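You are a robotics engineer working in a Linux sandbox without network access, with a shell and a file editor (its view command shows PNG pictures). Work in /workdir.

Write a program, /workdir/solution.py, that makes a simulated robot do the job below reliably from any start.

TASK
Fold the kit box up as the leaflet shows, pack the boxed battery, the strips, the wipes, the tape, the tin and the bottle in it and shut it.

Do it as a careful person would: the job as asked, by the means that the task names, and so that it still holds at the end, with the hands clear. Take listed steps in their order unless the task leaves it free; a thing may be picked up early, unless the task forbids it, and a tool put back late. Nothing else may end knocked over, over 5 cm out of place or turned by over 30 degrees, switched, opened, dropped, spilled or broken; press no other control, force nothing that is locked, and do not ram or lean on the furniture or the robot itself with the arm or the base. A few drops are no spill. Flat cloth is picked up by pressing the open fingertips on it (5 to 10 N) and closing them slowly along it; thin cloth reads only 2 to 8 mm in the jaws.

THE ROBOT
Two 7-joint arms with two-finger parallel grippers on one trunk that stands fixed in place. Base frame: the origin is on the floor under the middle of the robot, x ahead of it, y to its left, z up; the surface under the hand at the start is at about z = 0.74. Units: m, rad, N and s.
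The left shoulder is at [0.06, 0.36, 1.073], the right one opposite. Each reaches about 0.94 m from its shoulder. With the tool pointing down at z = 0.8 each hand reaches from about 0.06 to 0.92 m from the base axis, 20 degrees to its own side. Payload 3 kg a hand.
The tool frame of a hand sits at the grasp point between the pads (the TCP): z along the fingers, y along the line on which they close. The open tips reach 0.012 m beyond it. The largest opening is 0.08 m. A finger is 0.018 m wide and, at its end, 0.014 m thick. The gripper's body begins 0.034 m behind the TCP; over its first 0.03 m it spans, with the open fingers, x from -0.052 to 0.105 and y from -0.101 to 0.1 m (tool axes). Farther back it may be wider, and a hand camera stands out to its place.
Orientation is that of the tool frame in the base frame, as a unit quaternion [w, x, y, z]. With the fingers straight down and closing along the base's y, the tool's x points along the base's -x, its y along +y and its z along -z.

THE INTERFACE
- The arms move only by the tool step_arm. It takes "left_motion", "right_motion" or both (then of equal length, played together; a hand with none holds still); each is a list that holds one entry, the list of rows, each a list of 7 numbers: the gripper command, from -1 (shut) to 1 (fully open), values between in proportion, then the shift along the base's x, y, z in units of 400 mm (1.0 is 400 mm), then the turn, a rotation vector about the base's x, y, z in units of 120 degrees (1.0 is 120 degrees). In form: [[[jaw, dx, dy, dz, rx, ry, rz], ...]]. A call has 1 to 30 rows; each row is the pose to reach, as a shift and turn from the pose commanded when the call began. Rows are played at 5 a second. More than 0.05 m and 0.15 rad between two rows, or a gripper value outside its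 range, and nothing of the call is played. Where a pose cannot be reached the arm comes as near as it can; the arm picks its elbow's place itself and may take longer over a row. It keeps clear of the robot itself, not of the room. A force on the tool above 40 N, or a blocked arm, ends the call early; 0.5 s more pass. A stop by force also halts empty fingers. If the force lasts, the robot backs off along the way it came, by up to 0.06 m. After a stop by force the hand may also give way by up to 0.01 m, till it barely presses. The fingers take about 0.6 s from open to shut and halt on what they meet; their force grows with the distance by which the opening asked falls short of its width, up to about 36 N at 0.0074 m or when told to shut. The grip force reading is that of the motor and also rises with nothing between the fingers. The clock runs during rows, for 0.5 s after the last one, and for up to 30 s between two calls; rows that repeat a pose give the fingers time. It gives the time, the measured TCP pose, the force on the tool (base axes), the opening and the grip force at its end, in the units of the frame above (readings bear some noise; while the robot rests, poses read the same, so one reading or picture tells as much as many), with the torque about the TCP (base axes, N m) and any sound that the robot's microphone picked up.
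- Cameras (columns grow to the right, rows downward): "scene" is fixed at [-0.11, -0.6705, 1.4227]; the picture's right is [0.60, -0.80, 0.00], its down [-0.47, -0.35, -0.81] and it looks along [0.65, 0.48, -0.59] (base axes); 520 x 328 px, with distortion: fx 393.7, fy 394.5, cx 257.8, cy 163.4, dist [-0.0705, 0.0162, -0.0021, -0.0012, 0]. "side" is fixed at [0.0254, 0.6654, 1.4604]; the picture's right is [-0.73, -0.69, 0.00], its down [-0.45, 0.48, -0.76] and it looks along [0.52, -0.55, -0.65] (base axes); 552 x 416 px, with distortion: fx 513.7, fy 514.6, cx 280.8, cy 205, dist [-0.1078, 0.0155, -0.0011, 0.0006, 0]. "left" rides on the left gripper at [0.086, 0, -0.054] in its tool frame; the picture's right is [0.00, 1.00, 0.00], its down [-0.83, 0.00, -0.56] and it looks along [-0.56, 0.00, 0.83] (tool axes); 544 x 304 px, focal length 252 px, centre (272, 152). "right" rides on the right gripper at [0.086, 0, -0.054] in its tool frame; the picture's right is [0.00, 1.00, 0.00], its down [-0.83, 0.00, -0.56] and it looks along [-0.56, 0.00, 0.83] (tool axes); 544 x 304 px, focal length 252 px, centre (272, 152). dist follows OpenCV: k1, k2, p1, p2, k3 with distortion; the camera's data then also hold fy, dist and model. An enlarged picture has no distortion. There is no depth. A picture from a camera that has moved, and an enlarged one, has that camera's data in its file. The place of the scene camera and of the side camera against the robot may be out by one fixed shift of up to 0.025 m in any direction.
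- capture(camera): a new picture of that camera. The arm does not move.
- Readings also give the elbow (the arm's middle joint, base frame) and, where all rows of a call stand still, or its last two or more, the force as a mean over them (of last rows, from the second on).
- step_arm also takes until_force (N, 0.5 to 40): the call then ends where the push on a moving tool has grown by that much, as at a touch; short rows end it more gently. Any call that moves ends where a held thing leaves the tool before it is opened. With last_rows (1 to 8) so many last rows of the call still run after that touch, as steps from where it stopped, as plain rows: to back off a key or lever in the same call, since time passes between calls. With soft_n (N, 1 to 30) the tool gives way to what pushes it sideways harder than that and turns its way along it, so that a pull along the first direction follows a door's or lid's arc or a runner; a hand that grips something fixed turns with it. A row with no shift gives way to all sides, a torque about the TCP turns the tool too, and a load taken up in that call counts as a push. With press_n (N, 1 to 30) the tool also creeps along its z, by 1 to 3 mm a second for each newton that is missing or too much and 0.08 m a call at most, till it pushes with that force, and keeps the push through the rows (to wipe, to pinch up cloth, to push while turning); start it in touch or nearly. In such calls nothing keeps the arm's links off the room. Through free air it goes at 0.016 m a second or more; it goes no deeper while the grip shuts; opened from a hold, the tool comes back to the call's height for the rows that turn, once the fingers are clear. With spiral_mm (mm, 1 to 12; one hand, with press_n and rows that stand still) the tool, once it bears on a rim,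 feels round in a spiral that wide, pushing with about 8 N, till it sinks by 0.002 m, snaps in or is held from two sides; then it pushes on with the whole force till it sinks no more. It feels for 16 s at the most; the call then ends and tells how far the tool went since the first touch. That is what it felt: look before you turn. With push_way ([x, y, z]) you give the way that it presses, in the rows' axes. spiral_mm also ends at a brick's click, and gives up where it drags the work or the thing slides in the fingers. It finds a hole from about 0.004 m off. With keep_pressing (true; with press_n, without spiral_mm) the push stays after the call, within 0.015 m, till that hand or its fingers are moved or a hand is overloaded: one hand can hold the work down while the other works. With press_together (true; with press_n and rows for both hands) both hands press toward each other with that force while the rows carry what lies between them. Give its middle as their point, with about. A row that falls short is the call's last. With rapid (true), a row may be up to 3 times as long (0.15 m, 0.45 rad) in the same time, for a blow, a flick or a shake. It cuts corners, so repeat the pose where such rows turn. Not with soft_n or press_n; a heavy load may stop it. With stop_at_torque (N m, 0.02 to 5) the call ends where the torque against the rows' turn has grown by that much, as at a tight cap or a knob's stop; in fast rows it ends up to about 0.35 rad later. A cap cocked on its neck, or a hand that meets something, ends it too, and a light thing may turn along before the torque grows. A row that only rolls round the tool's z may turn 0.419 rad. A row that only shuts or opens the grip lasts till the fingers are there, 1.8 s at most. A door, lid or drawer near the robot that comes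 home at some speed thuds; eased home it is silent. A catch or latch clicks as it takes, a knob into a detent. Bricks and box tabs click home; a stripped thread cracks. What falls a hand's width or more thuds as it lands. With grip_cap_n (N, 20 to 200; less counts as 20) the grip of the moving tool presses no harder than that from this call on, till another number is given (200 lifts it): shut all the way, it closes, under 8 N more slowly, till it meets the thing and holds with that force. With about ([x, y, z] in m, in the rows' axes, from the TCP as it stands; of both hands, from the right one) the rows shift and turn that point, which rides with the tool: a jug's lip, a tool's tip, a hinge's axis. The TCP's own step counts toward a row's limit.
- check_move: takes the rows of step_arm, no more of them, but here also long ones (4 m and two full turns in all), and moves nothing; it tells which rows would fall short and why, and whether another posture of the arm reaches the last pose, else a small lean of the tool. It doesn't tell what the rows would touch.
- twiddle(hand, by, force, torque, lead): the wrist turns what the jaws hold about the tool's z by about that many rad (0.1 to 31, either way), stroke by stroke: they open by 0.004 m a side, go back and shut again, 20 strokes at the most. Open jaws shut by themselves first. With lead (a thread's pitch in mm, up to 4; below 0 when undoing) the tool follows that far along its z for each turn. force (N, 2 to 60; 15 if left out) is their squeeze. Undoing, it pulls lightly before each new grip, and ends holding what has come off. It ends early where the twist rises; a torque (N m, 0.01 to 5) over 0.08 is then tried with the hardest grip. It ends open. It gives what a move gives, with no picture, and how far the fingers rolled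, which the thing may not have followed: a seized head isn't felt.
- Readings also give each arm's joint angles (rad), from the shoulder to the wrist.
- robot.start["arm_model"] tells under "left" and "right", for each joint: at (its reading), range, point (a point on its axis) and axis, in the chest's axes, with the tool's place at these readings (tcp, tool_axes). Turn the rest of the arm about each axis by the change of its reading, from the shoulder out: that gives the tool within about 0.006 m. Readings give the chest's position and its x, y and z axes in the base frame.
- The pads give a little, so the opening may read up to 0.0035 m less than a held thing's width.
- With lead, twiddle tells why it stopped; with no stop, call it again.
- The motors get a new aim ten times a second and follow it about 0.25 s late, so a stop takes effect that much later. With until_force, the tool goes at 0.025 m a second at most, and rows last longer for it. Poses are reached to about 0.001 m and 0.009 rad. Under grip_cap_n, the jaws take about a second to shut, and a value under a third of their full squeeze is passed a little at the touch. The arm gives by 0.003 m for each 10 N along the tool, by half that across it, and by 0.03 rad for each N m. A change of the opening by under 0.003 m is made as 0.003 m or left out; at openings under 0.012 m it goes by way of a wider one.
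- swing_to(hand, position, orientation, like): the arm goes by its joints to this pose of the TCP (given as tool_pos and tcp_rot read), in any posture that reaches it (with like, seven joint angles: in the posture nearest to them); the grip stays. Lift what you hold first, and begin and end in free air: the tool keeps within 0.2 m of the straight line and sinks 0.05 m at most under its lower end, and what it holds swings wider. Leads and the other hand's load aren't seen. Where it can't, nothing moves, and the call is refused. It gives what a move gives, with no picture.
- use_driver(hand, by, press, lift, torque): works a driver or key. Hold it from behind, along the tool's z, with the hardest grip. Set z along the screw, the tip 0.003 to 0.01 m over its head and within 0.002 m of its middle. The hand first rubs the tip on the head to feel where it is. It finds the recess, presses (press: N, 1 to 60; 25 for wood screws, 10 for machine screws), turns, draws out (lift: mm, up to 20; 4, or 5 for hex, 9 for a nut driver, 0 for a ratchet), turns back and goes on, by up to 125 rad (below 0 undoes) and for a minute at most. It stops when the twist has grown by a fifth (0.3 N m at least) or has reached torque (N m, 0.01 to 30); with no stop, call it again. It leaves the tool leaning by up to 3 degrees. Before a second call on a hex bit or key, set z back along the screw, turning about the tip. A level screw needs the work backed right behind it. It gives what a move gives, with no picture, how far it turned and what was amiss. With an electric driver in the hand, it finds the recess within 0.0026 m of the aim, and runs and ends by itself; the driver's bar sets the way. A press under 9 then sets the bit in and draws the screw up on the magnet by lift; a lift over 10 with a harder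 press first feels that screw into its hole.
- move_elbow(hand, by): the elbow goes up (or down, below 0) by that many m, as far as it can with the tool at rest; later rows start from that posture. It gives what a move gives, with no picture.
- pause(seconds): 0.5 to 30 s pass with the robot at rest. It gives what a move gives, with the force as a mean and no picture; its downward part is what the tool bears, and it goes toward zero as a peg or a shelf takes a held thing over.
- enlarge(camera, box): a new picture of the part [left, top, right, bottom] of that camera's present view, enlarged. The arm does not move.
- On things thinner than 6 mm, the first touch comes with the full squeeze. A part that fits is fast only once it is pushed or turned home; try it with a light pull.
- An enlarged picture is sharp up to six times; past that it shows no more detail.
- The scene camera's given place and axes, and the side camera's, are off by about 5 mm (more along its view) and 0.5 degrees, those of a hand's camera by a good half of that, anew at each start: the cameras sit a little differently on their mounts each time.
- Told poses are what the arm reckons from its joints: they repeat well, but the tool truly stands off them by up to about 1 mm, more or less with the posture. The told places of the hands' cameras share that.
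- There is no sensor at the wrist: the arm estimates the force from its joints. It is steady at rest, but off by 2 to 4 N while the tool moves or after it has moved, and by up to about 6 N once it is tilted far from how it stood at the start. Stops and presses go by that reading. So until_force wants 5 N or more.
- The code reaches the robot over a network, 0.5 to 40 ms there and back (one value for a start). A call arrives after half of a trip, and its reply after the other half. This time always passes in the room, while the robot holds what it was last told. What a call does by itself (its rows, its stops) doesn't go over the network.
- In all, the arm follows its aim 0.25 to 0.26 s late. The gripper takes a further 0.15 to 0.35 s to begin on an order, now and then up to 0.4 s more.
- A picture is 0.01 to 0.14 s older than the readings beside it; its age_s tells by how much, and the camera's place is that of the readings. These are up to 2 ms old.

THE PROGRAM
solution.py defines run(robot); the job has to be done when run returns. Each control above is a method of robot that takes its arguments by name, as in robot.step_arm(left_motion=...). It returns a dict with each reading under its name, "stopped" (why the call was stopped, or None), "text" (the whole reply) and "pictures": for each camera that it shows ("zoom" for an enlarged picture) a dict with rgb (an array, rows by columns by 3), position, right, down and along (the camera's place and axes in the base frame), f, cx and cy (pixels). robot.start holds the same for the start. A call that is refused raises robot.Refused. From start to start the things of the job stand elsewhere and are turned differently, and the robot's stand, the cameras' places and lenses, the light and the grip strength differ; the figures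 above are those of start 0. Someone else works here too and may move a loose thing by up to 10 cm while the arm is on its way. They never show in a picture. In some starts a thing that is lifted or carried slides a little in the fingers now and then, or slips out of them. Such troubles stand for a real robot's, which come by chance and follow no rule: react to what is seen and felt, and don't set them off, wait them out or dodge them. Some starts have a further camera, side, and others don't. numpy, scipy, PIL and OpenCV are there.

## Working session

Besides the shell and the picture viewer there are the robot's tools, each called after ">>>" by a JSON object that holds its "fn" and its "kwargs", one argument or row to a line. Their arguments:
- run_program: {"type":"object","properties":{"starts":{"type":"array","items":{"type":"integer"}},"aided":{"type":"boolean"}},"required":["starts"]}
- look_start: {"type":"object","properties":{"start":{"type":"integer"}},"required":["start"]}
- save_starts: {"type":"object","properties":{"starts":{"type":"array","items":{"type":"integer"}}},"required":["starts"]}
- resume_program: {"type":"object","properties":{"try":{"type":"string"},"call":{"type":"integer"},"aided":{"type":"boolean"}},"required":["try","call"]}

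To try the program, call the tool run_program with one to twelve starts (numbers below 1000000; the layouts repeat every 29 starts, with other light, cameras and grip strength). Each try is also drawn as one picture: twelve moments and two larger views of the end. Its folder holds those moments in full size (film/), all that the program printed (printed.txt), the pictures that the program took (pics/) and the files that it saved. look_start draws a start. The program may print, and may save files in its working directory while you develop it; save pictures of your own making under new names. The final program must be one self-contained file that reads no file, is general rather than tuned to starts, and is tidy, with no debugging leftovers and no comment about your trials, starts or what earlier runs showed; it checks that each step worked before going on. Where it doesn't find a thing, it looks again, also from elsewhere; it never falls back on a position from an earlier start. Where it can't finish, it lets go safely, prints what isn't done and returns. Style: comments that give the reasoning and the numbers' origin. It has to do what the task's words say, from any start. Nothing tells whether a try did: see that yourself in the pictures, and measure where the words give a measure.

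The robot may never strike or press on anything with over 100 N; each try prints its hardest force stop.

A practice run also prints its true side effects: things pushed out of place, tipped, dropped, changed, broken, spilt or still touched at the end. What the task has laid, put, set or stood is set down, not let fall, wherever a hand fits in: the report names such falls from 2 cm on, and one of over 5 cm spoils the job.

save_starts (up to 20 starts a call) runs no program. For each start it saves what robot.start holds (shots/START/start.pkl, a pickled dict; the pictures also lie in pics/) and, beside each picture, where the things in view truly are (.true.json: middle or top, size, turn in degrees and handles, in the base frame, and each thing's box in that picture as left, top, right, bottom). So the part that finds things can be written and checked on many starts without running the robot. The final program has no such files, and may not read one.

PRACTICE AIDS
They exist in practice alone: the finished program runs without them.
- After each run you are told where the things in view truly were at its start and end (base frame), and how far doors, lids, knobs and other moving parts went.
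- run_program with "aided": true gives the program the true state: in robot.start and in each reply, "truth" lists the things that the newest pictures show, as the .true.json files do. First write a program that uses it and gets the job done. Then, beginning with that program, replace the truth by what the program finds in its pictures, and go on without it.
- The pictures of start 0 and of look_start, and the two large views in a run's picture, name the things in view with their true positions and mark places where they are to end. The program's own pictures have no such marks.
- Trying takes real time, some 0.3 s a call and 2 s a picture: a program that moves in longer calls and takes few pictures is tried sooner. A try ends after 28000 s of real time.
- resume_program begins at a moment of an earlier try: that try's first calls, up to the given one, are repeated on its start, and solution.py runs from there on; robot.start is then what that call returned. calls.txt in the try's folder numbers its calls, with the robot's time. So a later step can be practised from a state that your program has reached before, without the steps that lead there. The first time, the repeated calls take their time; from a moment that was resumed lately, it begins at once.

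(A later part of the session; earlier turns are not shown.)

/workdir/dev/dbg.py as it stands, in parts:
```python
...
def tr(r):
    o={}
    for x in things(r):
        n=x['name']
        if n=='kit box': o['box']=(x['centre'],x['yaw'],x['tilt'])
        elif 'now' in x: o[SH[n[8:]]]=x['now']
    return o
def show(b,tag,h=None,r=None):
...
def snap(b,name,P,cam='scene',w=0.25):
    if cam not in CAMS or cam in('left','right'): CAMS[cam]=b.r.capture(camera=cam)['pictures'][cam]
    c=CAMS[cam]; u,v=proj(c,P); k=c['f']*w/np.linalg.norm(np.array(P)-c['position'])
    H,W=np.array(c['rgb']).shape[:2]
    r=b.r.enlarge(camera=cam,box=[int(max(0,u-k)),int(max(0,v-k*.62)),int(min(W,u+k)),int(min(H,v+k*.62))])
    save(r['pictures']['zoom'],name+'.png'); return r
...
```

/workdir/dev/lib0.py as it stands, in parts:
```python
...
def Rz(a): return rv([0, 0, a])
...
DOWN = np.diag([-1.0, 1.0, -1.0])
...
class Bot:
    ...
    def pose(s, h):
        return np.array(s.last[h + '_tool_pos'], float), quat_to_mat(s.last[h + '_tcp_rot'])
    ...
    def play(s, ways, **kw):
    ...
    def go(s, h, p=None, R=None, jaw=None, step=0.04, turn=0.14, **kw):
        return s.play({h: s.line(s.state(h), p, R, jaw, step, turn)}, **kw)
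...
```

>>> {"fn": "resume_program", "kwargs": {
  "try": "runs/008_start16",
  "call": 9,
  "aided": true
}}

```text
start 16: the program ran to its end; ended at 19 s after 18 calls; force stops 0; side effects: kitbox is still touched; kitbox right side is still touched; picture: runs/012_start16/film.png
truly, at the start (base frame, m): kit box middle [0.593, 0.012, 0.741], turned 180.0 degrees; boxed battery middle [0.48, 0.324, 0.748], turned 20.0 degrees; kit box inside top [0.593, 0.011, 0.743], turned 180.0 degrees; strips middle [0.586, -0.398, 0.748], turned 163.0 degrees; wipes middle [0.604, 0.345, 0.749], turned -67.0 degrees; tape middle [0.477, -0.376, 0.75], turned -120.0 degrees; tin middle [0.77, 0.323, 0.749], turned 167.0 degrees; bottle middle [0.746, -0.332, 0.749], turned 89.0 degrees; kit box lid flap middle [0.591, -0.315, 0.741], turned to 0.0 degrees (shut 90.0, open 0.0); kit box lid middle [0.592, -0.211, 0.741], turned to 0.0 degrees (shut 90.0, open 0.0); kit box left lid wing middle [0.713, -0.215, 0.741], turned to 0.0 degrees (shut 90.0, open 0.0); kit box right lid wing middle [0.47, -0.213, 0.741], turned to 0.0 degrees (shut 90.0, open 0.0); kit box back wall middle [0.592, -0.102, 0.741], turned to -0.0 degrees (shut 90.0, open 0.0); kit box inner wall middle [0.594, 0.183, 0.741], turned to -0.0 degrees (shut 90.0, open 0.0); kit box left back ear middle [0.724, -0.102, 0.741], turned to 0.0 degrees (shut 90.0, open 0.0); kit box right back ear middle [0.461, -0.101, 0.741], turned to 0.0 degrees (shut 90.0, open 0.0)
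truly, at the end (base frame, m): kit box middle [0.598, 0.012, 0.741], turned 179.0 degrees; boxed battery middle [0.48, 0.324, 0.748], turned 20.0 degrees; kit box inside top [0.598, 0.011, 0.743], turned 179.0 degrees; wipes middle [0.604, 0.345, 0.749], turned -67.0 degrees; tape middle [0.477, -0.376, 0.75], turned -120.0 degrees; tin middle [0.77, 0.323, 0.749], turned 167.0 degrees; bottle middle [0.746, -0.332, 0.749], turned 89.0 degrees; kit box back wall middle [0.595, -0.102, 0.741], turned to 0.1 degrees (shut 90.0, open 0.0); kit box right front ear middle [0.473, 0.13, 0.754], turned to -0.0 degrees (shut 90.0, open 0.0); kit box right side middle [0.47, 0.015, 0.754], turned to 28.8 degrees (shut 90.0, open 0.0); kit box left back ear middle [0.727, -0.105, 0.742], turned to 0.1 degrees (shut 90.0, open 0.0); kit box left side middle [0.73, 0.009, 0.741], turned to 0.1 degrees (shut 90.0, open 0.0); kit box right back ear middle [0.467, -0.098, 0.754], turned to 0.1 degrees (shut 90.0, open 0.0); kit box lid middle [0.593, -0.211, 0.742], turned to -0.1 degrees (shut 90.0, open 0.0); kit box front wall middle [0.601, 0.127, 0.742], turned to 0.0 degrees (shut 90.0, open 0.0); kit box wall top middle [0.602, 0.155, 0.742], turned to -0.0 degrees (shut 90.0, open 0.0)
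truly, parts that move: kit box lid flap turns from 90 (shut) to 0 (open) degrees: 0 at the start, 0 to 0 on the way, 0 at the end; kit box lid turns from 90 (shut) to 0 (open) degrees: 0 at the start, -0.1 to 0 on the way, -0.1 at the end; kit box left lid wing turns from 90 (shut) to 0 (open) degrees: 0 at the start, 0 to 0 on the way, 0 at the end; kit box right lid wing turns from 90 (shut) to 0 (open) degrees: 0 at the start, 0 to 0 on the way, 0 at the end; kit box back wall turns from 90 (shut) to 0 (open) degrees: -0 at the start, -0 to 0.1 on the way, 0.1 at the end; kit box inner wall turns from 90 (shut) to 0 (open) degrees: -0 at the start, -0 to -0 on the way, -0 at the end; kit box left back ear turns from 90 (shut) to 0 (open) degrees: 0 at the start, 0 to 0.1 on the way, 0.1 at the end; kit box right back ear turns from 90 (shut) to 0 (open) degrees: 0 at the start, 0 to 0.1 on the way, 0.1 at the end
```

```bash
cd /workdir; d=$(ls -d runs/* | tail -1); cat $d/log.txt; cp $d/s.png tmp/s.png
```

```text
pic: t=11.7 l p=[421.1,75.3,752.5] F=[-1.9,-1.0,1.9] op=0.0 B=593,13,741,180,0  
pic: t=12.8 l p=[424.7,75.2,752.3] F=[-6.8,1.3,2.7] op=0.0 B=593,13,741,180,0  
pic: t=13.7 l p=[426.5,76.3,754.2] F=[-5.1,2.7,-0.4] op=0.0 B=595,13,741,179,0 Rs=1.9 
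pic: t=14.7 l p=[429.0,76.7,758.2] F=[-7.8,3.0,-2.3] op=0.0 B=596,13,741,179,0 Rs=6.4 
pic: t=15.6 l p=[430.8,77.1,761.8] F=[-6.8,2.8,-3.1] op=0.0 B=597,13,741,179,0 Rs=10.7 
pic: t=16.5 l p=[432.3,77.3,764.8] F=[-8.7,4.7,-4.3] op=0.0 B=598,12,741,179,0 Rs=14.2 
pic: t=17.4 l p=[433.4,77.5,769.0] F=[-10.0,5.9,-3.0] op=0.0 B=598,12,741,179,0 Rs=19.2 
pic: t=18.4 l p=[435.3,76.6,774.2] F=[-7.5,4.7,-1.8] op=0.0 B=598,12,741,179,0 Rs=24.4 
pic: t=19.3 l p=[437.3,76.3,777.7] F=[-6.4,3.0,-2.3] op=0.0 B=598,12,741,179,0 Rs=28.8 
```

View /workdir/tmp/s.png

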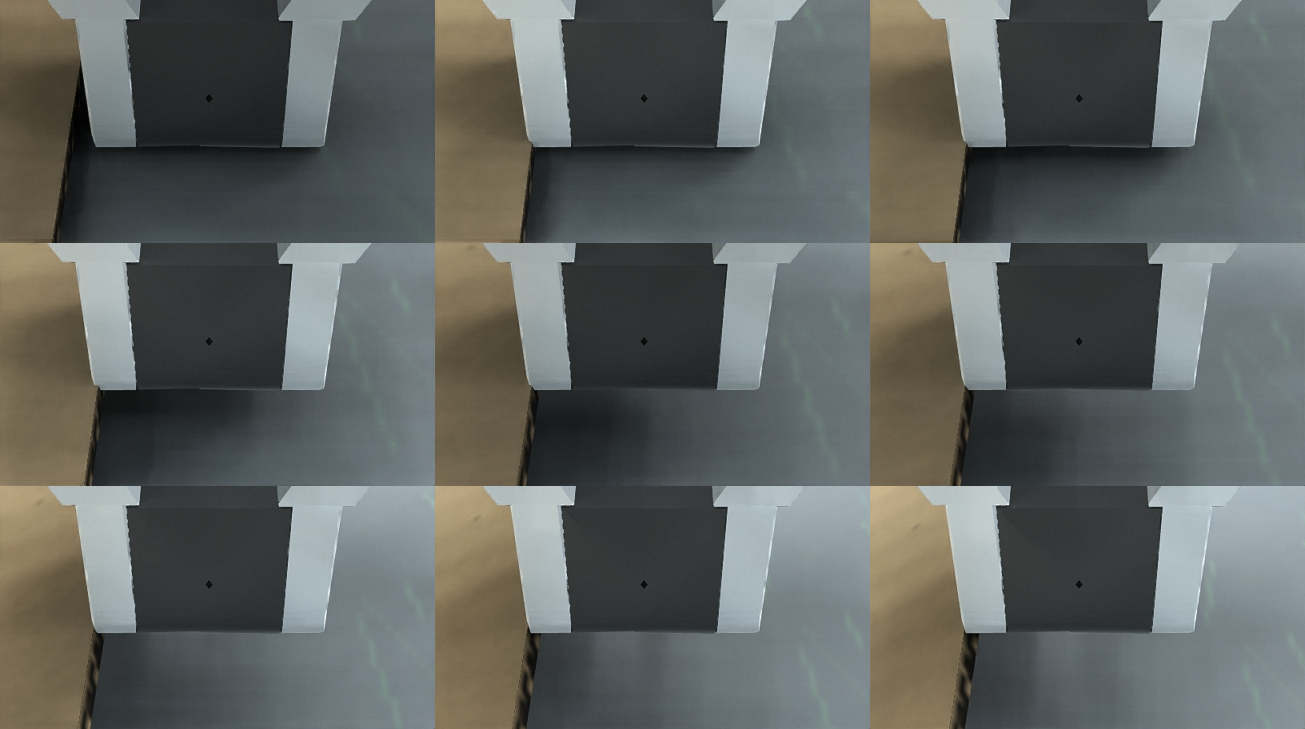

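```bash
cd /workdir; tail -2 runs/012_start16/calls.txt; cat > dev/x6.py <<'E'
def run(robot):
    b=Bot(robot); y=0.075
    z=0.753
    def pt(a):
        if a<=90: return [0.4915-0.0145-0.05*np.cos(a*D),y,z+0.033]
        return [0.4915-0.0145+0.040*np.sin((a-90)*D),y,z+0.040*np.cos((a-90)*D)]
    b.go('left',[0.42,y,0.777],step=0.02); show(b,'back','left')
    b.go('left',[0.425,y,0.7535]); show(b,'down','left')
    b.go('left',[0.436,y,0.760],step=0.004); show(b,'again','left')
    b.go('left',[0.440,y,0.772],step=0.004); show(b,'again','left')
    b.go('left',pt(60),step=0.005); show(b,'60','left')
    if tr(b.last)['Rs']<30: return
    b.go('left',np.array(pt(60))+[-0.03,0,-0.01],step=0.04); show(b,f'  released','left')
    for a in (60,75,90):
        b.go('left',pt(a)); show(b,f'a {a}','left')
    for a in (90,105,120,135,150):
        b.go('left',pt(a),step=0.02); show(b,f'a {a}','left')
        b.go('left',np.array(pt(90))+[-0.04,0,0],step=0.04); show(b,f'  released','left')
        if a==90: 
            b.last=robot.pause(seconds=5); show(b,'  5s')
            b.go('left',pt(90),step=0.02); show(b,f'a {a}','left')
            b.last=robot.pause(seconds=10); show(b,'  held 10s','left')
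            b.go('left',np.array(pt(90))+[-0.04,0,0],step=0.04); show(b,f'  released','left')
        b.go('left',pt(85),step=0.02)
    b.go('left',np.array(pt(90))+[-0.06,0,0],step=0.02); show(b,'  0s')
    b.last=robot.pause(seconds=5); show(b,'  5s')
    r=snap(b,f'a150',[0.45,0.03,0.76],w=0.15)
E
cat dev/lib0.py dev/dbg.py dev/x6.py > solution.py
```

```text
26 19.3 s step_arm
27 19.3 s enlarge
```

>>> {"fn": "resume_program", "kwargs": {
  "try": "runs/012_start16",
  "call": 27,
  "aided": true
}}

```text
start 16: the program ran to its end; ended at 66 s after 32 calls; force stops 0; side effects: kitbox is still touched; picture: runs/013_start16/film.png
truly, at the start (base frame, m): kit box middle [0.593, 0.012, 0.741], turned 180.0 degrees; boxed battery middle [0.48, 0.324, 0.748], turned 20.0 degrees; kit box inside top [0.593, 0.011, 0.743], turned 180.0 degrees; strips middle [0.586, -0.398, 0.748], turned 163.0 degrees; wipes middle [0.604, 0.345, 0.749], turned -67.0 degrees; tape middle [0.477, -0.376, 0.75], turned -120.0 degrees; tin middle [0.77, 0.323, 0.749], turned 167.0 degrees; bottle middle [0.746, -0.332, 0.749], turned 89.0 degrees; kit box lid flap middle [0.591, -0.315, 0.741], turned to 0.0 degrees (shut 90.0, open 0.0); kit box lid middle [0.592, -0.211, 0.741], turned to 0.0 degrees (shut 90.0, open 0.0); kit box left lid wing middle [0.713, -0.215, 0.741], turned to 0.0 degrees (shut 90.0, open 0.0); kit box right lid wing middle [0.47, -0.213, 0.741], turned to 0.0 degrees (shut 90.0, open 0.0); kit box back wall middle [0.592, -0.102, 0.741], turned to -0.0 degrees (shut 90.0, open 0.0); kit box inner wall middle [0.594, 0.183, 0.741], turned to -0.0 degrees (shut 90.0, open 0.0); kit box left back ear middle [0.724, -0.102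, 0.741], turned to 0.0 degrees (shut 90.0, open 0.0); kit box right back ear middle [0.461, -0.101, 0.741], turned to 0.0 degrees (shut 90.0, open 0.0)
truly, at the end (base frame, m): kit box middle [0.599, 0.012, 0.741], turned 178.0 degrees; boxed battery middle [0.48, 0.324, 0.748], turned 20.0 degrees; kit box inside top [0.599, 0.011, 0.743], turned 178.0 degrees; wipes middle [0.604, 0.345, 0.749], turned -67.0 degrees; tape middle [0.477, -0.376, 0.75], turned -120.0 degrees; tin middle [0.77, 0.323, 0.749], turned 167.0 degrees; bottle middle [0.746, -0.332, 0.749], turned 89.0 degrees; kit box back wall middle [0.595, -0.102, 0.741], turned to 0.1 degrees (shut 90.0, open 0.0); kit box right side middle [0.469, 0.017, 0.751], turned to 22.0 degrees (shut 90.0, open 0.0); kit box right front ear middle [0.473, 0.131, 0.751], turned to -0.0 degrees (shut 90.0, open 0.0); kit box left back ear middle [0.727, -0.106, 0.742], turned to 0.1 degrees (shut 90.0, open 0.0); kit box left side middle [0.731, 0.008, 0.742], turned to 0.1 degrees (shut 90.0, open 0.0); kit box right back ear middle [0.466, -0.097, 0.751], turned to 0.0 degrees (shut 90.0, open 0.0); kit box lid middle [0.592, -0.211, 0.742], turned to -0.1 degrees (shut 90.0, open 0.0); kit box front wall middle [0.603, 0.127, 0.742], turned to -0.0 degrees (shut 90.0, open 0.0); kit box wall top middle [0.604, 0.155, 0.742], turned to -0.0 degrees (shut 90.0, open 0.0)
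truly, parts that move: kit box lid flap turns from 90 (shut) to 0 (open) degrees: 0 at the start, 0 to 0 on the way, 0 at the end; kit box lid turns from 90 (shut) to 0 (open) degrees: 0 at the start, -0.1 to 0 on the way, -0.1 at the end; kit box left lid wing turns from 90 (shut) to 0 (open) degrees: 0 at the start, 0 to 0 on the way, 0 at the end; kit box right lid wing turns from 90 (shut) to 0 (open) degrees: 0 at the start, 0 to 0 on the way, 0 at the end; kit box back wall turns from 90 (shut) to 0 (open) degrees: -0 at the start, -0 to 0.1 on the way, 0.1 at the end; kit box inner wall turns from 90 (shut) to 0 (open) degrees: -0 at the start, -0 to -0 on the way, -0 at the end; kit box left back ear turns from 90 (shut) to 0 (open) degrees: 0 at the start, 0 to 0.1 on the way, 0.1 at the end; kit box right back ear turns from 90 (shut) to 0 (open) degrees: 0 at the start, 0 to 0.1 on the way, 0 at the end
```

```bash
cd /workdir; d=$(ls -d runs/* | tail -1); cat $d/log.txt
```

```text
back: t=20.0 l p=[423.6,73.8,779.7] F=[1.1,0.9,0.1] op=0.0 B=598,12,741,179,0 Rs=8.2 
down: t=20.7 l p=[428.2,73.7,755.8] F=[0.3,1.2,0.3] op=0.0 B=598,12,741,179,0 Rs=8.2 
again: t=22.0 l p=[434.5,74.3,761.4] F=[-13.5,0.2,0.2] op=0.0 B=599,12,741,178,0 Rs=13.3 
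again: t=23.3 l p=[439.0,74.3,772.9] F=[-9.8,3.3,-0.1] op=0.0 B=599,12,741,178,0 Rs=27.5 
60: t=24.6 l p=[452.1,74.1,789.2] F=[-10.2,3.6,4.1] op=0.0 B=599,12,741,178,0 Rs=52.4 
  released: t=25.4 l p=[425.3,74.0,778.2] F=[1.9,-0.5,0.8] op=0.0 B=599,12,741,178,0 Rs=22.0 
a 60: t=26.1 l p=[454.9,73.3,788.3] F=[0.4,-0.1,-1.0] op=0.0 B=599,12,741,178,0 Rs=22.0 
a 75: t=26.8 l p=[467.3,73.9,787.7] F=[-0.3,1.2,-0.6] op=0.0 B=599,12,741,178,0 Rs=22.0 
a 90: t=27.5 l p=[480.4,73.6,788.3] F=[-1.7,0.5,0.6] op=0.0 B=599,12,741,178,0 Rs=22.0 
a 90: t=28.2 l p=[480.3,73.7,788.2] F=[-1.5,0.6,0.4] op=0.0 B=599,12,741,178,0 Rs=22.0 
  released: t=28.9 l p=[439.8,74.1,788.7] F=[1.7,-1.6,-0.3] op=0.0 B=599,12,741,178,0 Rs=22.0 
  5s: t=34.4 B=599,12,741,178,0 Rs=22.0 
a 90: t=35.3 l p=[480.3,73.1,787.9] F=[0.4,0.3,0.1] op=0.0 B=599,12,741,178,0 Rs=22.0 
  held 10s: t=45.8 l p=[480.0,73.4,787.9] F=[0.8,0.1,0.5] op=0.0 B=599,12,741,178,0 Rs=22.0 
  released: t=46.5 l p=[440.6,73.8,788.2] F=[1.5,0.2,0.8] op=0.0 B=599,12,741,178,0 Rs=22.0 
a 105: t=48.2 l p=[490.4,73.5,793.4] F=[-0.2,0.6,-1.1] op=0.0 B=599,12,741,178,0 Rs=22.0 
  released: t=49.1 l p=[440.2,74.1,787.9] F=[1.4,0.5,0.6] op=0.0 B=599,12,741,178,0 Rs=22.0 
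a 120: t=50.9 l p=[499.8,74.1,789.6] F=[0.5,1.7,0.2] op=0.0 B=599,12,741,178,0 Rs=22.0 
  released: t=51.8 l p=[440.7,73.6,788.1] F=[1.4,1.1,-1.3] op=0.0 B=599,12,741,178,0 Rs=22.0 
a 135: t=53.6 l p=[508.6,73.8,783.1] F=[0.2,0.3,-0.4] op=0.0 B=599,12,741,178,0 Rs=22.0 
  released: t=54.7 l p=[439.7,73.8,788.2] F=[0.7,1.0,-0.3] op=0.0 B=599,12,741,178,0 Rs=22.0 
a 150: t=56.7 l p=[514.5,74.0,775.0] F=[-1.9,0.7,0.9] op=0.0 B=599,12,741,178,0 Rs=22.0 
  released: t=58.4 l p=[440.3,73.8,788.5] F=[1.2,0.3,-0.3] op=0.0 B=599,12,741,178,0 Rs=22.0 
  0s: t=60.5 B=599,12,741,178,0 Rs=22.0 
  5s: t=66.0 B=599,12,741,178,0 Rs=22.0 
```

```bash
cd /workdir
cat > dev/x6.py <<'E'
def run(robot):
    b=Bot(robot); y=0.075
    b.go('left',b.cmd['left'][0]+[-0.035,0,-0.01],step=0.04); b.cmd['left']=b.pose('left')
    X=0.4925-0.0145; z=0.7535
    def pt(a,r=0.038):
        if a<=90: return [X-0.05*np.cos(a*D),y,z+r*np.sin(a*D)*0.8]
        return [X+r*np.sin((a-90)*D),y,z+r*np.cos((a-90)*D)+0.002*np.sin((a-90)*D)]
    last=20
    for a in (70,90,110,130,145,160,170):
        b.go('left',pt(last-10),step=0.04)
        b.play({'left':[(np.array(pt(k)),b.cmd['left'][1],-1) for k in list(range(last,a,12))+[a]]}); show(b,f'a {a}','left'); show(b,'    ','right')
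        if a==90: b.last=robot.pause(seconds=8); show(b,'  held','left')
        b.play({'left':[(np.array(pt(k)),b.cmd['left'][1],-1) for k in list(range(a,last-10,-20))+[last-10]]}); show(b,f'  released','left')
        last=int(tr(b.last)['Rs'])
    b.last=robot.pause(seconds=8); show(b,'  8s')
    r=snap(b,f'a150',[0.45,0.03,0.76],w=0.15)
E
cat dev/lib0.py dev/dbg.py dev/x6.py > solution.py
```

```text
(no output)
```

>>> {"fn": "resume_program", "kwargs": {
  "try": "runs/013_start16",
  "call": 32,
  "aided": true
}}

```text
start 16: the program ran to its end; ended at 74 s after 26 calls; force stops 0; side effects: kitbox is still touched; picture: runs/014_start16/film.png
truly, at the start (base frame, m): kit box middle [0.593, 0.012, 0.741], turned 180.0 degrees; boxed battery middle [0.48, 0.324, 0.748], turned 20.0 degrees; kit box inside top [0.593, 0.011, 0.743], turned 180.0 degrees; strips middle [0.586, -0.398, 0.748], turned 163.0 degrees; wipes middle [0.604, 0.345, 0.749], turned -67.0 degrees; tape middle [0.477, -0.376, 0.75], turned -120.0 degrees; tin middle [0.77, 0.323, 0.749], turned 167.0 degrees; bottle middle [0.746, -0.332, 0.749], turned 89.0 degrees; kit box lid flap middle [0.591, -0.315, 0.741], turned to 0.0 degrees (shut 90.0, open 0.0); kit box lid middle [0.592, -0.211, 0.741], turned to 0.0 degrees (shut 90.0, open 0.0); kit box left lid wing middle [0.713, -0.215, 0.741], turned to 0.0 degrees (shut 90.0, open 0.0); kit box right lid wing middle [0.47, -0.213, 0.741], turned to 0.0 degrees (shut 90.0, open 0.0); kit box back wall middle [0.592, -0.102, 0.741], turned to -0.0 degrees (shut 90.0, open 0.0); kit box inner wall middle [0.594, 0.183, 0.741], turned to -0.0 degrees (shut 90.0, open 0.0); kit box left back ear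 middle [0.724, -0.102, 0.741], turned to 0.0 degrees (shut 90.0, open 0.0); kit box right back ear middle [0.461, -0.101, 0.741], turned to 0.0 degrees (shut 90.0, open 0.0)
truly, at the end (base frame, m): kit box middle [0.6, 0.013, 0.741], turned 178.0 degrees; boxed battery middle [0.48, 0.324, 0.748], turned 20.0 degrees; kit box inside top [0.6, 0.011, 0.743], turned 178.0 degrees; wipes middle [0.604, 0.345, 0.749], turned -67.0 degrees; tape middle [0.477, -0.376, 0.75], turned -120.0 degrees; tin middle [0.77, 0.323, 0.749], turned 167.0 degrees; bottle middle [0.746, -0.332, 0.749], turned 89.0 degrees; kit box back wall middle [0.595, -0.101, 0.741], turned to 0.1 degrees (shut 90.0, open 0.0); kit box right front ear middle [0.485, 0.131, 0.765], turned to -17.1 degrees (shut 90.0, open 0.0); kit box right side middle [0.489, 0.017, 0.766], turned to 79.6 degrees (shut 90.0, open 0.0); kit box left back ear middle [0.727, -0.106, 0.742], turned to 0.4 degrees (shut 90.0, open 0.0); kit box left side middle [0.732, 0.007, 0.742], turned to 0.1 degrees (shut 90.0, open 0.0); kit box right back ear middle [0.476, -0.095, 0.765], turned to -17.1 degrees (shut 90.0, open 0.0); kit box lid middle [0.591, -0.21, 0.742], turned to -0.1 degrees (shut 90.0, open 0.0); kit box front wall middle [0.605, 0.127, 0.742], turned to 0.0 degrees (shut 90.0, open 0.0); kit box wall top middle [0.606, 0.155, 0.742], turned to -0.0 degrees (shut 90.0, open 0.0)
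truly, parts that move: kit box lid flap turns from 90 (shut) to 0 (open) degrees: 0 at the start, 0 to 0 on the way, 0 at the end; kit box lid turns from 90 (shut) to 0 (open) degrees: 0 at the start, -0.1 to 0 on the way, -0.1 at the end; kit box left lid wing turns from 90 (shut) to 0 (open) degrees: 0 at the start, 0 to 0 on the way, 0 at the end; kit box right lid wing turns from 90 (shut) to 0 (open) degrees: 0 at the start, 0 to 0 on the way, 0 at the end; kit box back wall turns from 90 (shut) to 0 (open) degrees: -0 at the start, -0 to 0.1 on the way, 0.1 at the end; kit box inner wall turns from 90 (shut) to 0 (open) degrees: -0 at the start, -0 to -0 on the way, -0 at the end; kit box left back ear turns from 90 (shut) to 0 (open) degrees: 0 at the start, 0 to 0.4 on the way, 0.4 at the end; kit box right back ear turns from 90 (shut) to 0 (open) degrees: 0 at the start, -29.1 to 0.1 on the way, -17.1 at the end
```

```bash
cd /workdir; d=$(ls -d runs/* | tail -1); cat $d/log.txt
```

```text
a 70: t=27.9 l p=[454.7,73.9,788.2] F=[-21.2,5.0,20.0] op=0.0 B=600,12,741,178,0 Rs=52.2 
    : t=27.9 r p=[614.3,-51.1,757.5] F=[3.8,-2.6,17.1] op=0.0 B=600,12,741,178,0 Rs=52.2 
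  released: t=29.4 l p=[428.7,75.0,758.2] F=[0.4,-0.7,0.2] op=0.0 B=600,12,741,178,0 Rs=26.6 
a 90: t=32.0 l p=[477.2,73.6,786.0] F=[-4.2,0.0,6.9] op=0.0 B=600,12,741,178,0 Rs=86.2 
    : t=32.0 r p=[614.4,-51.1,757.5] F=[3.9,-2.4,15.4] op=0.0 B=600,12,741,178,0 Rs=86.2 
  held: t=40.5 l p=[477.3,73.7,786.0] F=[-4.0,0.0,6.4] op=0.0 B=600,12,741,178,0 Rs=86.2 
  released: t=42.0 l p=[430.3,74.7,761.5] F=[1.2,0.3,1.3] op=0.0 B=600,12,741,178,0 Rs=49.3 
a 110: t=44.7 l p=[488.8,74.8,787.6] F=[-6.8,0.9,-0.9] op=0.0 B=600,12,741,178,0 Rs=102.4 
    : t=44.7 r p=[614.3,-50.9,757.5] F=[3.8,-2.1,15.4] op=0.0 B=600,12,741,178,0 Rs=102.4 
  released: t=46.2 l p=[438.6,74.6,771.8] F=[1.2,-0.4,1.0] op=0.0 B=600,12,741,178,0 Rs=53.1 
a 130: t=49.0 l p=[501.1,74.6,782.3] F=[-6.6,0.0,0.6] op=0.0 B=600,13,741,178,0 Rs=124.0 
    : t=49.0 r p=[614.4,-50.6,757.5] F=[4.4,-1.3,15.3] op=0.0 B=600,13,741,178,0 Rs=124.0 
  released: t=50.7 l p=[441.5,75.0,773.3] F=[1.3,0.5,0.9] op=0.0 B=600,13,741,178,0 Rs=61.5 
a 145: t=53.5 l p=[508.7,74.2,778.8] F=[-4.9,0.7,7.0] op=0.0 B=600,13,741,178,0 RFe=-3.3 Rs=136.6 RBe=-3.3 
    : t=53.5 r p=[614.4,-50.6,757.5] F=[4.3,-1.3,15.2] op=0.0 B=600,13,741,178,0 RFe=-3.3 Rs=136.6 RBe=-3.3 
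  released: t=55.2 l p=[447.1,74.6,776.7] F=[2.5,0.2,0.7] op=0.0 B=600,13,741,178,0 Rs=69.0 
a 160: t=58.3 l p=[513.1,73.6,775.3] F=[-8.6,2.2,17.4] op=0.0 B=600,13,741,178,0 RFe=-16.9 Rs=143.5 RBe=-16.9 
    : t=58.3 r p=[614.3,-50.6,757.5] F=[5.0,-0.9,14.1] op=0.0 B=600,13,741,178,0 RFe=-16.9 Rs=143.5 RBe=-16.9 
  released: t=60.2 l p=[452.6,74.5,779.3] F=[1.5,-0.8,-0.2] op=0.0 B=600,13,741,178,0 Rs=74.9 RFe=-6.6 RBe=-6.6 
a 170: t=63.2 l p=[514.5,73.7,771.2] F=[-11.8,2.7,26.0] op=0.0 B=600,13,741,178,0 RFe=-29.2 Rs=148.3 RBe=-29.1 
    : t=63.2 r p=[614.2,-50.6,757.5] F=[4.7,-2.2,14.7] op=0.0 B=600,13,741,178,0 RFe=-29.2 Rs=148.3 RBe=-29.1 
  released: t=65.1 l p=[456.0,74.5,780.1] F=[2.1,0.5,0.1] op=0.0 B=600,13,741,178,0 RFe=-17.1 Rs=79.7 RBe=-17.1 
  8s: t=73.6 B=600,13,741,178,0 RFe=-17.1 Rs=79.6 RBe=-17.1 
```

```bash
cd /workdir; grep -E ' (49.0|46.2) s' runs/014_start16/calls.txt
cat > dev/x6.py <<'E'
def run(robot):
    b=Bot(robot); y=0.075
    X=0.4925-0.0145; z=0.7535
    def pt(a,r=0.038):
        if a<=90: return [X-0.05*np.cos(a*D),y,z+r*np.sin(a*D)*0.8]
        return [X+r*np.sin((a-90)*D),y,z+r*np.cos((a-90)*D)+0.002*np.sin((a-90)*D)]
    b.cmd['left']=(np.array(pt(130)),Rz(-90*D)@DOWN)
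    def path(l): b.play({'left':[(np.array(pt(k)),b.cmd['left'][1],-1) for k in l]})
    for hold in (0,0,0,4,10,30):
        if hold: b.last=robot.pause(seconds=hold)
        show(b,f'  held {hold}','left')
        path([110,90,70,60]); show(b,f'  released','left')
        path([80,100,115,130])
    path([110,90,70,60])
    b.last=robot.pause(seconds=10); show(b,'  10s')
E
cat dev/lib0.py dev/dbg.py dev/x6.py > solution.py
```

```text
43 46.2 s step_arm
45 49.0 s step_arm
```

>>> {"fn": "resume_program", "kwargs": {
  "try": "runs/014_start16",
  "call": 45,
  "aided": true
}}

```text
start 16: the program ran to its end; ended at 122 s after 17 calls; force stops 0; side effects: kitbox is still touched; picture: runs/015_start16/film.png
truly, at the start (base frame, m): kit box middle [0.593, 0.012, 0.741], turned 180.0 degrees; boxed battery middle [0.48, 0.324, 0.748], turned 20.0 degrees; kit box inside top [0.593, 0.011, 0.743], turned 180.0 degrees; strips middle [0.586, -0.398, 0.748], turned 163.0 degrees; wipes middle [0.604, 0.345, 0.749], turned -67.0 degrees; tape middle [0.477, -0.376, 0.75], turned -120.0 degrees; tin middle [0.77, 0.323, 0.749], turned 167.0 degrees; bottle middle [0.746, -0.332, 0.749], turned 89.0 degrees; kit box lid flap middle [0.591, -0.315, 0.741], turned to 0.0 degrees (shut 90.0, open 0.0); kit box lid middle [0.592, -0.211, 0.741], turned to 0.0 degrees (shut 90.0, open 0.0); kit box left lid wing middle [0.713, -0.215, 0.741], turned to 0.0 degrees (shut 90.0, open 0.0); kit box right lid wing middle [0.47, -0.213, 0.741], turned to 0.0 degrees (shut 90.0, open 0.0); kit box back wall middle [0.592, -0.102, 0.741], turned to -0.0 degrees (shut 90.0, open 0.0); kit box inner wall middle [0.594, 0.183, 0.741], turned to -0.0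 degrees (shut 90.0, open 0.0); kit box left back ear middle [0.724, -0.102, 0.741], turned to 0.0 degrees (shut 90.0, open 0.0); kit box right back ear middle [0.461, -0.101, 0.741], turned to 0.0 degrees (shut 90.0, open 0.0)
truly, at the end (base frame, m): kit box middle [0.6, 0.013, 0.741], turned 177.0 degrees; boxed battery middle [0.48, 0.324, 0.748], turned 20.0 degrees; kit box inside top [0.6, 0.011, 0.743], turned 177.0 degrees; wipes middle [0.604, 0.345, 0.749], turned -67.0 degrees; tape middle [0.477, -0.376, 0.75], turned -120.0 degrees; tin middle [0.77, 0.323, 0.749], turned 167.0 degrees; bottle middle [0.746, -0.332, 0.749], turned 89.0 degrees; kit box back wall middle [0.595, -0.101, 0.741], turned to 0.1 degrees (shut 90.0, open 0.0); kit box right side middle [0.486, 0.018, 0.766], turned to 72.9 degrees (shut 90.0, open 0.0); kit box right front ear middle [0.492, 0.133, 0.765], turned to 0.0 degrees (shut 90.0, open 0.0); kit box left back ear middle [0.727, -0.106, 0.742], turned to 0.4 degrees (shut 90.0, open 0.0); kit box left side middle [0.732, 0.007, 0.742], turned to 0.1 degrees (shut 90.0, open 0.0); kit box right back ear middle [0.481, -0.096, 0.765], turned to 0.0 degrees (shut 90.0, open 0.0); kit box lid middle [0.59, -0.21, 0.742], turned to -0.1 degrees (shut 90.0, open 0.0); kit box front wall middle [0.605, 0.127, 0.742], turned to -0.0 degrees (shut 90.0, open 0.0); kit box wall top middle [0.607, 0.156, 0.742], turned to -0.0 degrees (shut 90.0, open 0.0)
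truly, parts that move: kit box lid flap turns from 90 (shut) to 0 (open) degrees: 0 at the start, 0 to 0 on the way, 0 at the end; kit box lid turns from 90 (shut) to 0 (open) degrees: 0 at the start, -0.1 to 0 on the way, -0.1 at the end; kit box left lid wing turns from 90 (shut) to 0 (open) degrees: 0 at the start, 0 to 0 on the way, 0 at the end; kit box right lid wing turns from 90 (shut) to 0 (open) degrees: 0 at the start, 0 to 0 on the way, 0 at the end; kit box back wall turns from 90 (shut) to 0 (open) degrees: -0 at the start, -0 to 0.1 on the way, 0.1 at the end; kit box inner wall turns from 90 (shut) to 0 (open) degrees: -0 at the start, -0 to -0 on the way, -0 at the end; kit box left back ear turns from 90 (shut) to 0 (open) degrees: 0 at the start, 0 to 0.4 on the way, 0.4 at the end; kit box right back ear turns from 90 (shut) to 0 (open) degrees: 0 at the start, 0 to 0.1 on the way, 0 at the end
```

```bash
cd /workdir; d=$(ls -d runs/* | tail -1); cat $d/log.txt
```

```text
  held 0: t=49.0 l p=[501.1,74.7,782.4] F=[-6.6,0.0,0.6] op=0.0 B=600,13,741,178,0 Rs=124.0 
  released: t=50.3 l p=[453.1,74.8,779.5] F=[1.7,0.0,2.2] op=0.0 B=600,13,741,178,0 Rs=60.7 
  held 0: t=51.6 l p=[501.8,74.3,783.6] F=[-5.4,0.4,3.1] op=0.0 B=600,13,741,178,0 Rs=123.9 
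  released: t=52.9 l p=[453.4,74.7,779.6] F=[0.4,0.8,1.2] op=0.0 B=600,13,741,178,0 Rs=63.1 
  held 0: t=54.2 l p=[501.7,74.4,784.0] F=[-5.3,-2.1,2.0] op=0.0 B=600,13,741,178,0 Rs=123.6 
  released: t=55.5 l p=[453.3,74.6,779.2] F=[1.9,0.8,1.9] op=0.0 B=600,13,741,178,0 Rs=64.9 
  held 4: t=61.4 l p=[501.9,74.2,783.5] F=[-5.6,0.4,1.5] op=0.0 B=600,13,741,178,0 Rs=124.4 
  released: t=62.7 l p=[453.3,74.6,779.4] F=[1.7,-0.4,-0.8] op=0.0 B=600,13,741,178,0 Rs=72.0 
  held 10: t=74.5 l p=[501.6,74.1,783.6] F=[-5.2,0.3,0.1] op=0.0 B=600,13,741,178,0 Rs=123.7 
  released: t=75.8 l p=[453.6,74.5,779.7] F=[0.1,0.4,0.3] op=0.0 B=600,13,741,178,0 Rs=72.9 
  held 30: t=107.6 l p=[501.9,74.5,784.3] F=[-3.6,1.4,2.2] op=0.0 B=600,13,741,177,0 Rs=123.6 
  released: t=108.9 l p=[452.7,74.4,779.6] F=[1.4,-0.2,0.4] op=0.0 B=600,13,741,177,0 Rs=72.9 
  10s: t=122.0 B=600,13,741,177,0 Rs=72.9 
```

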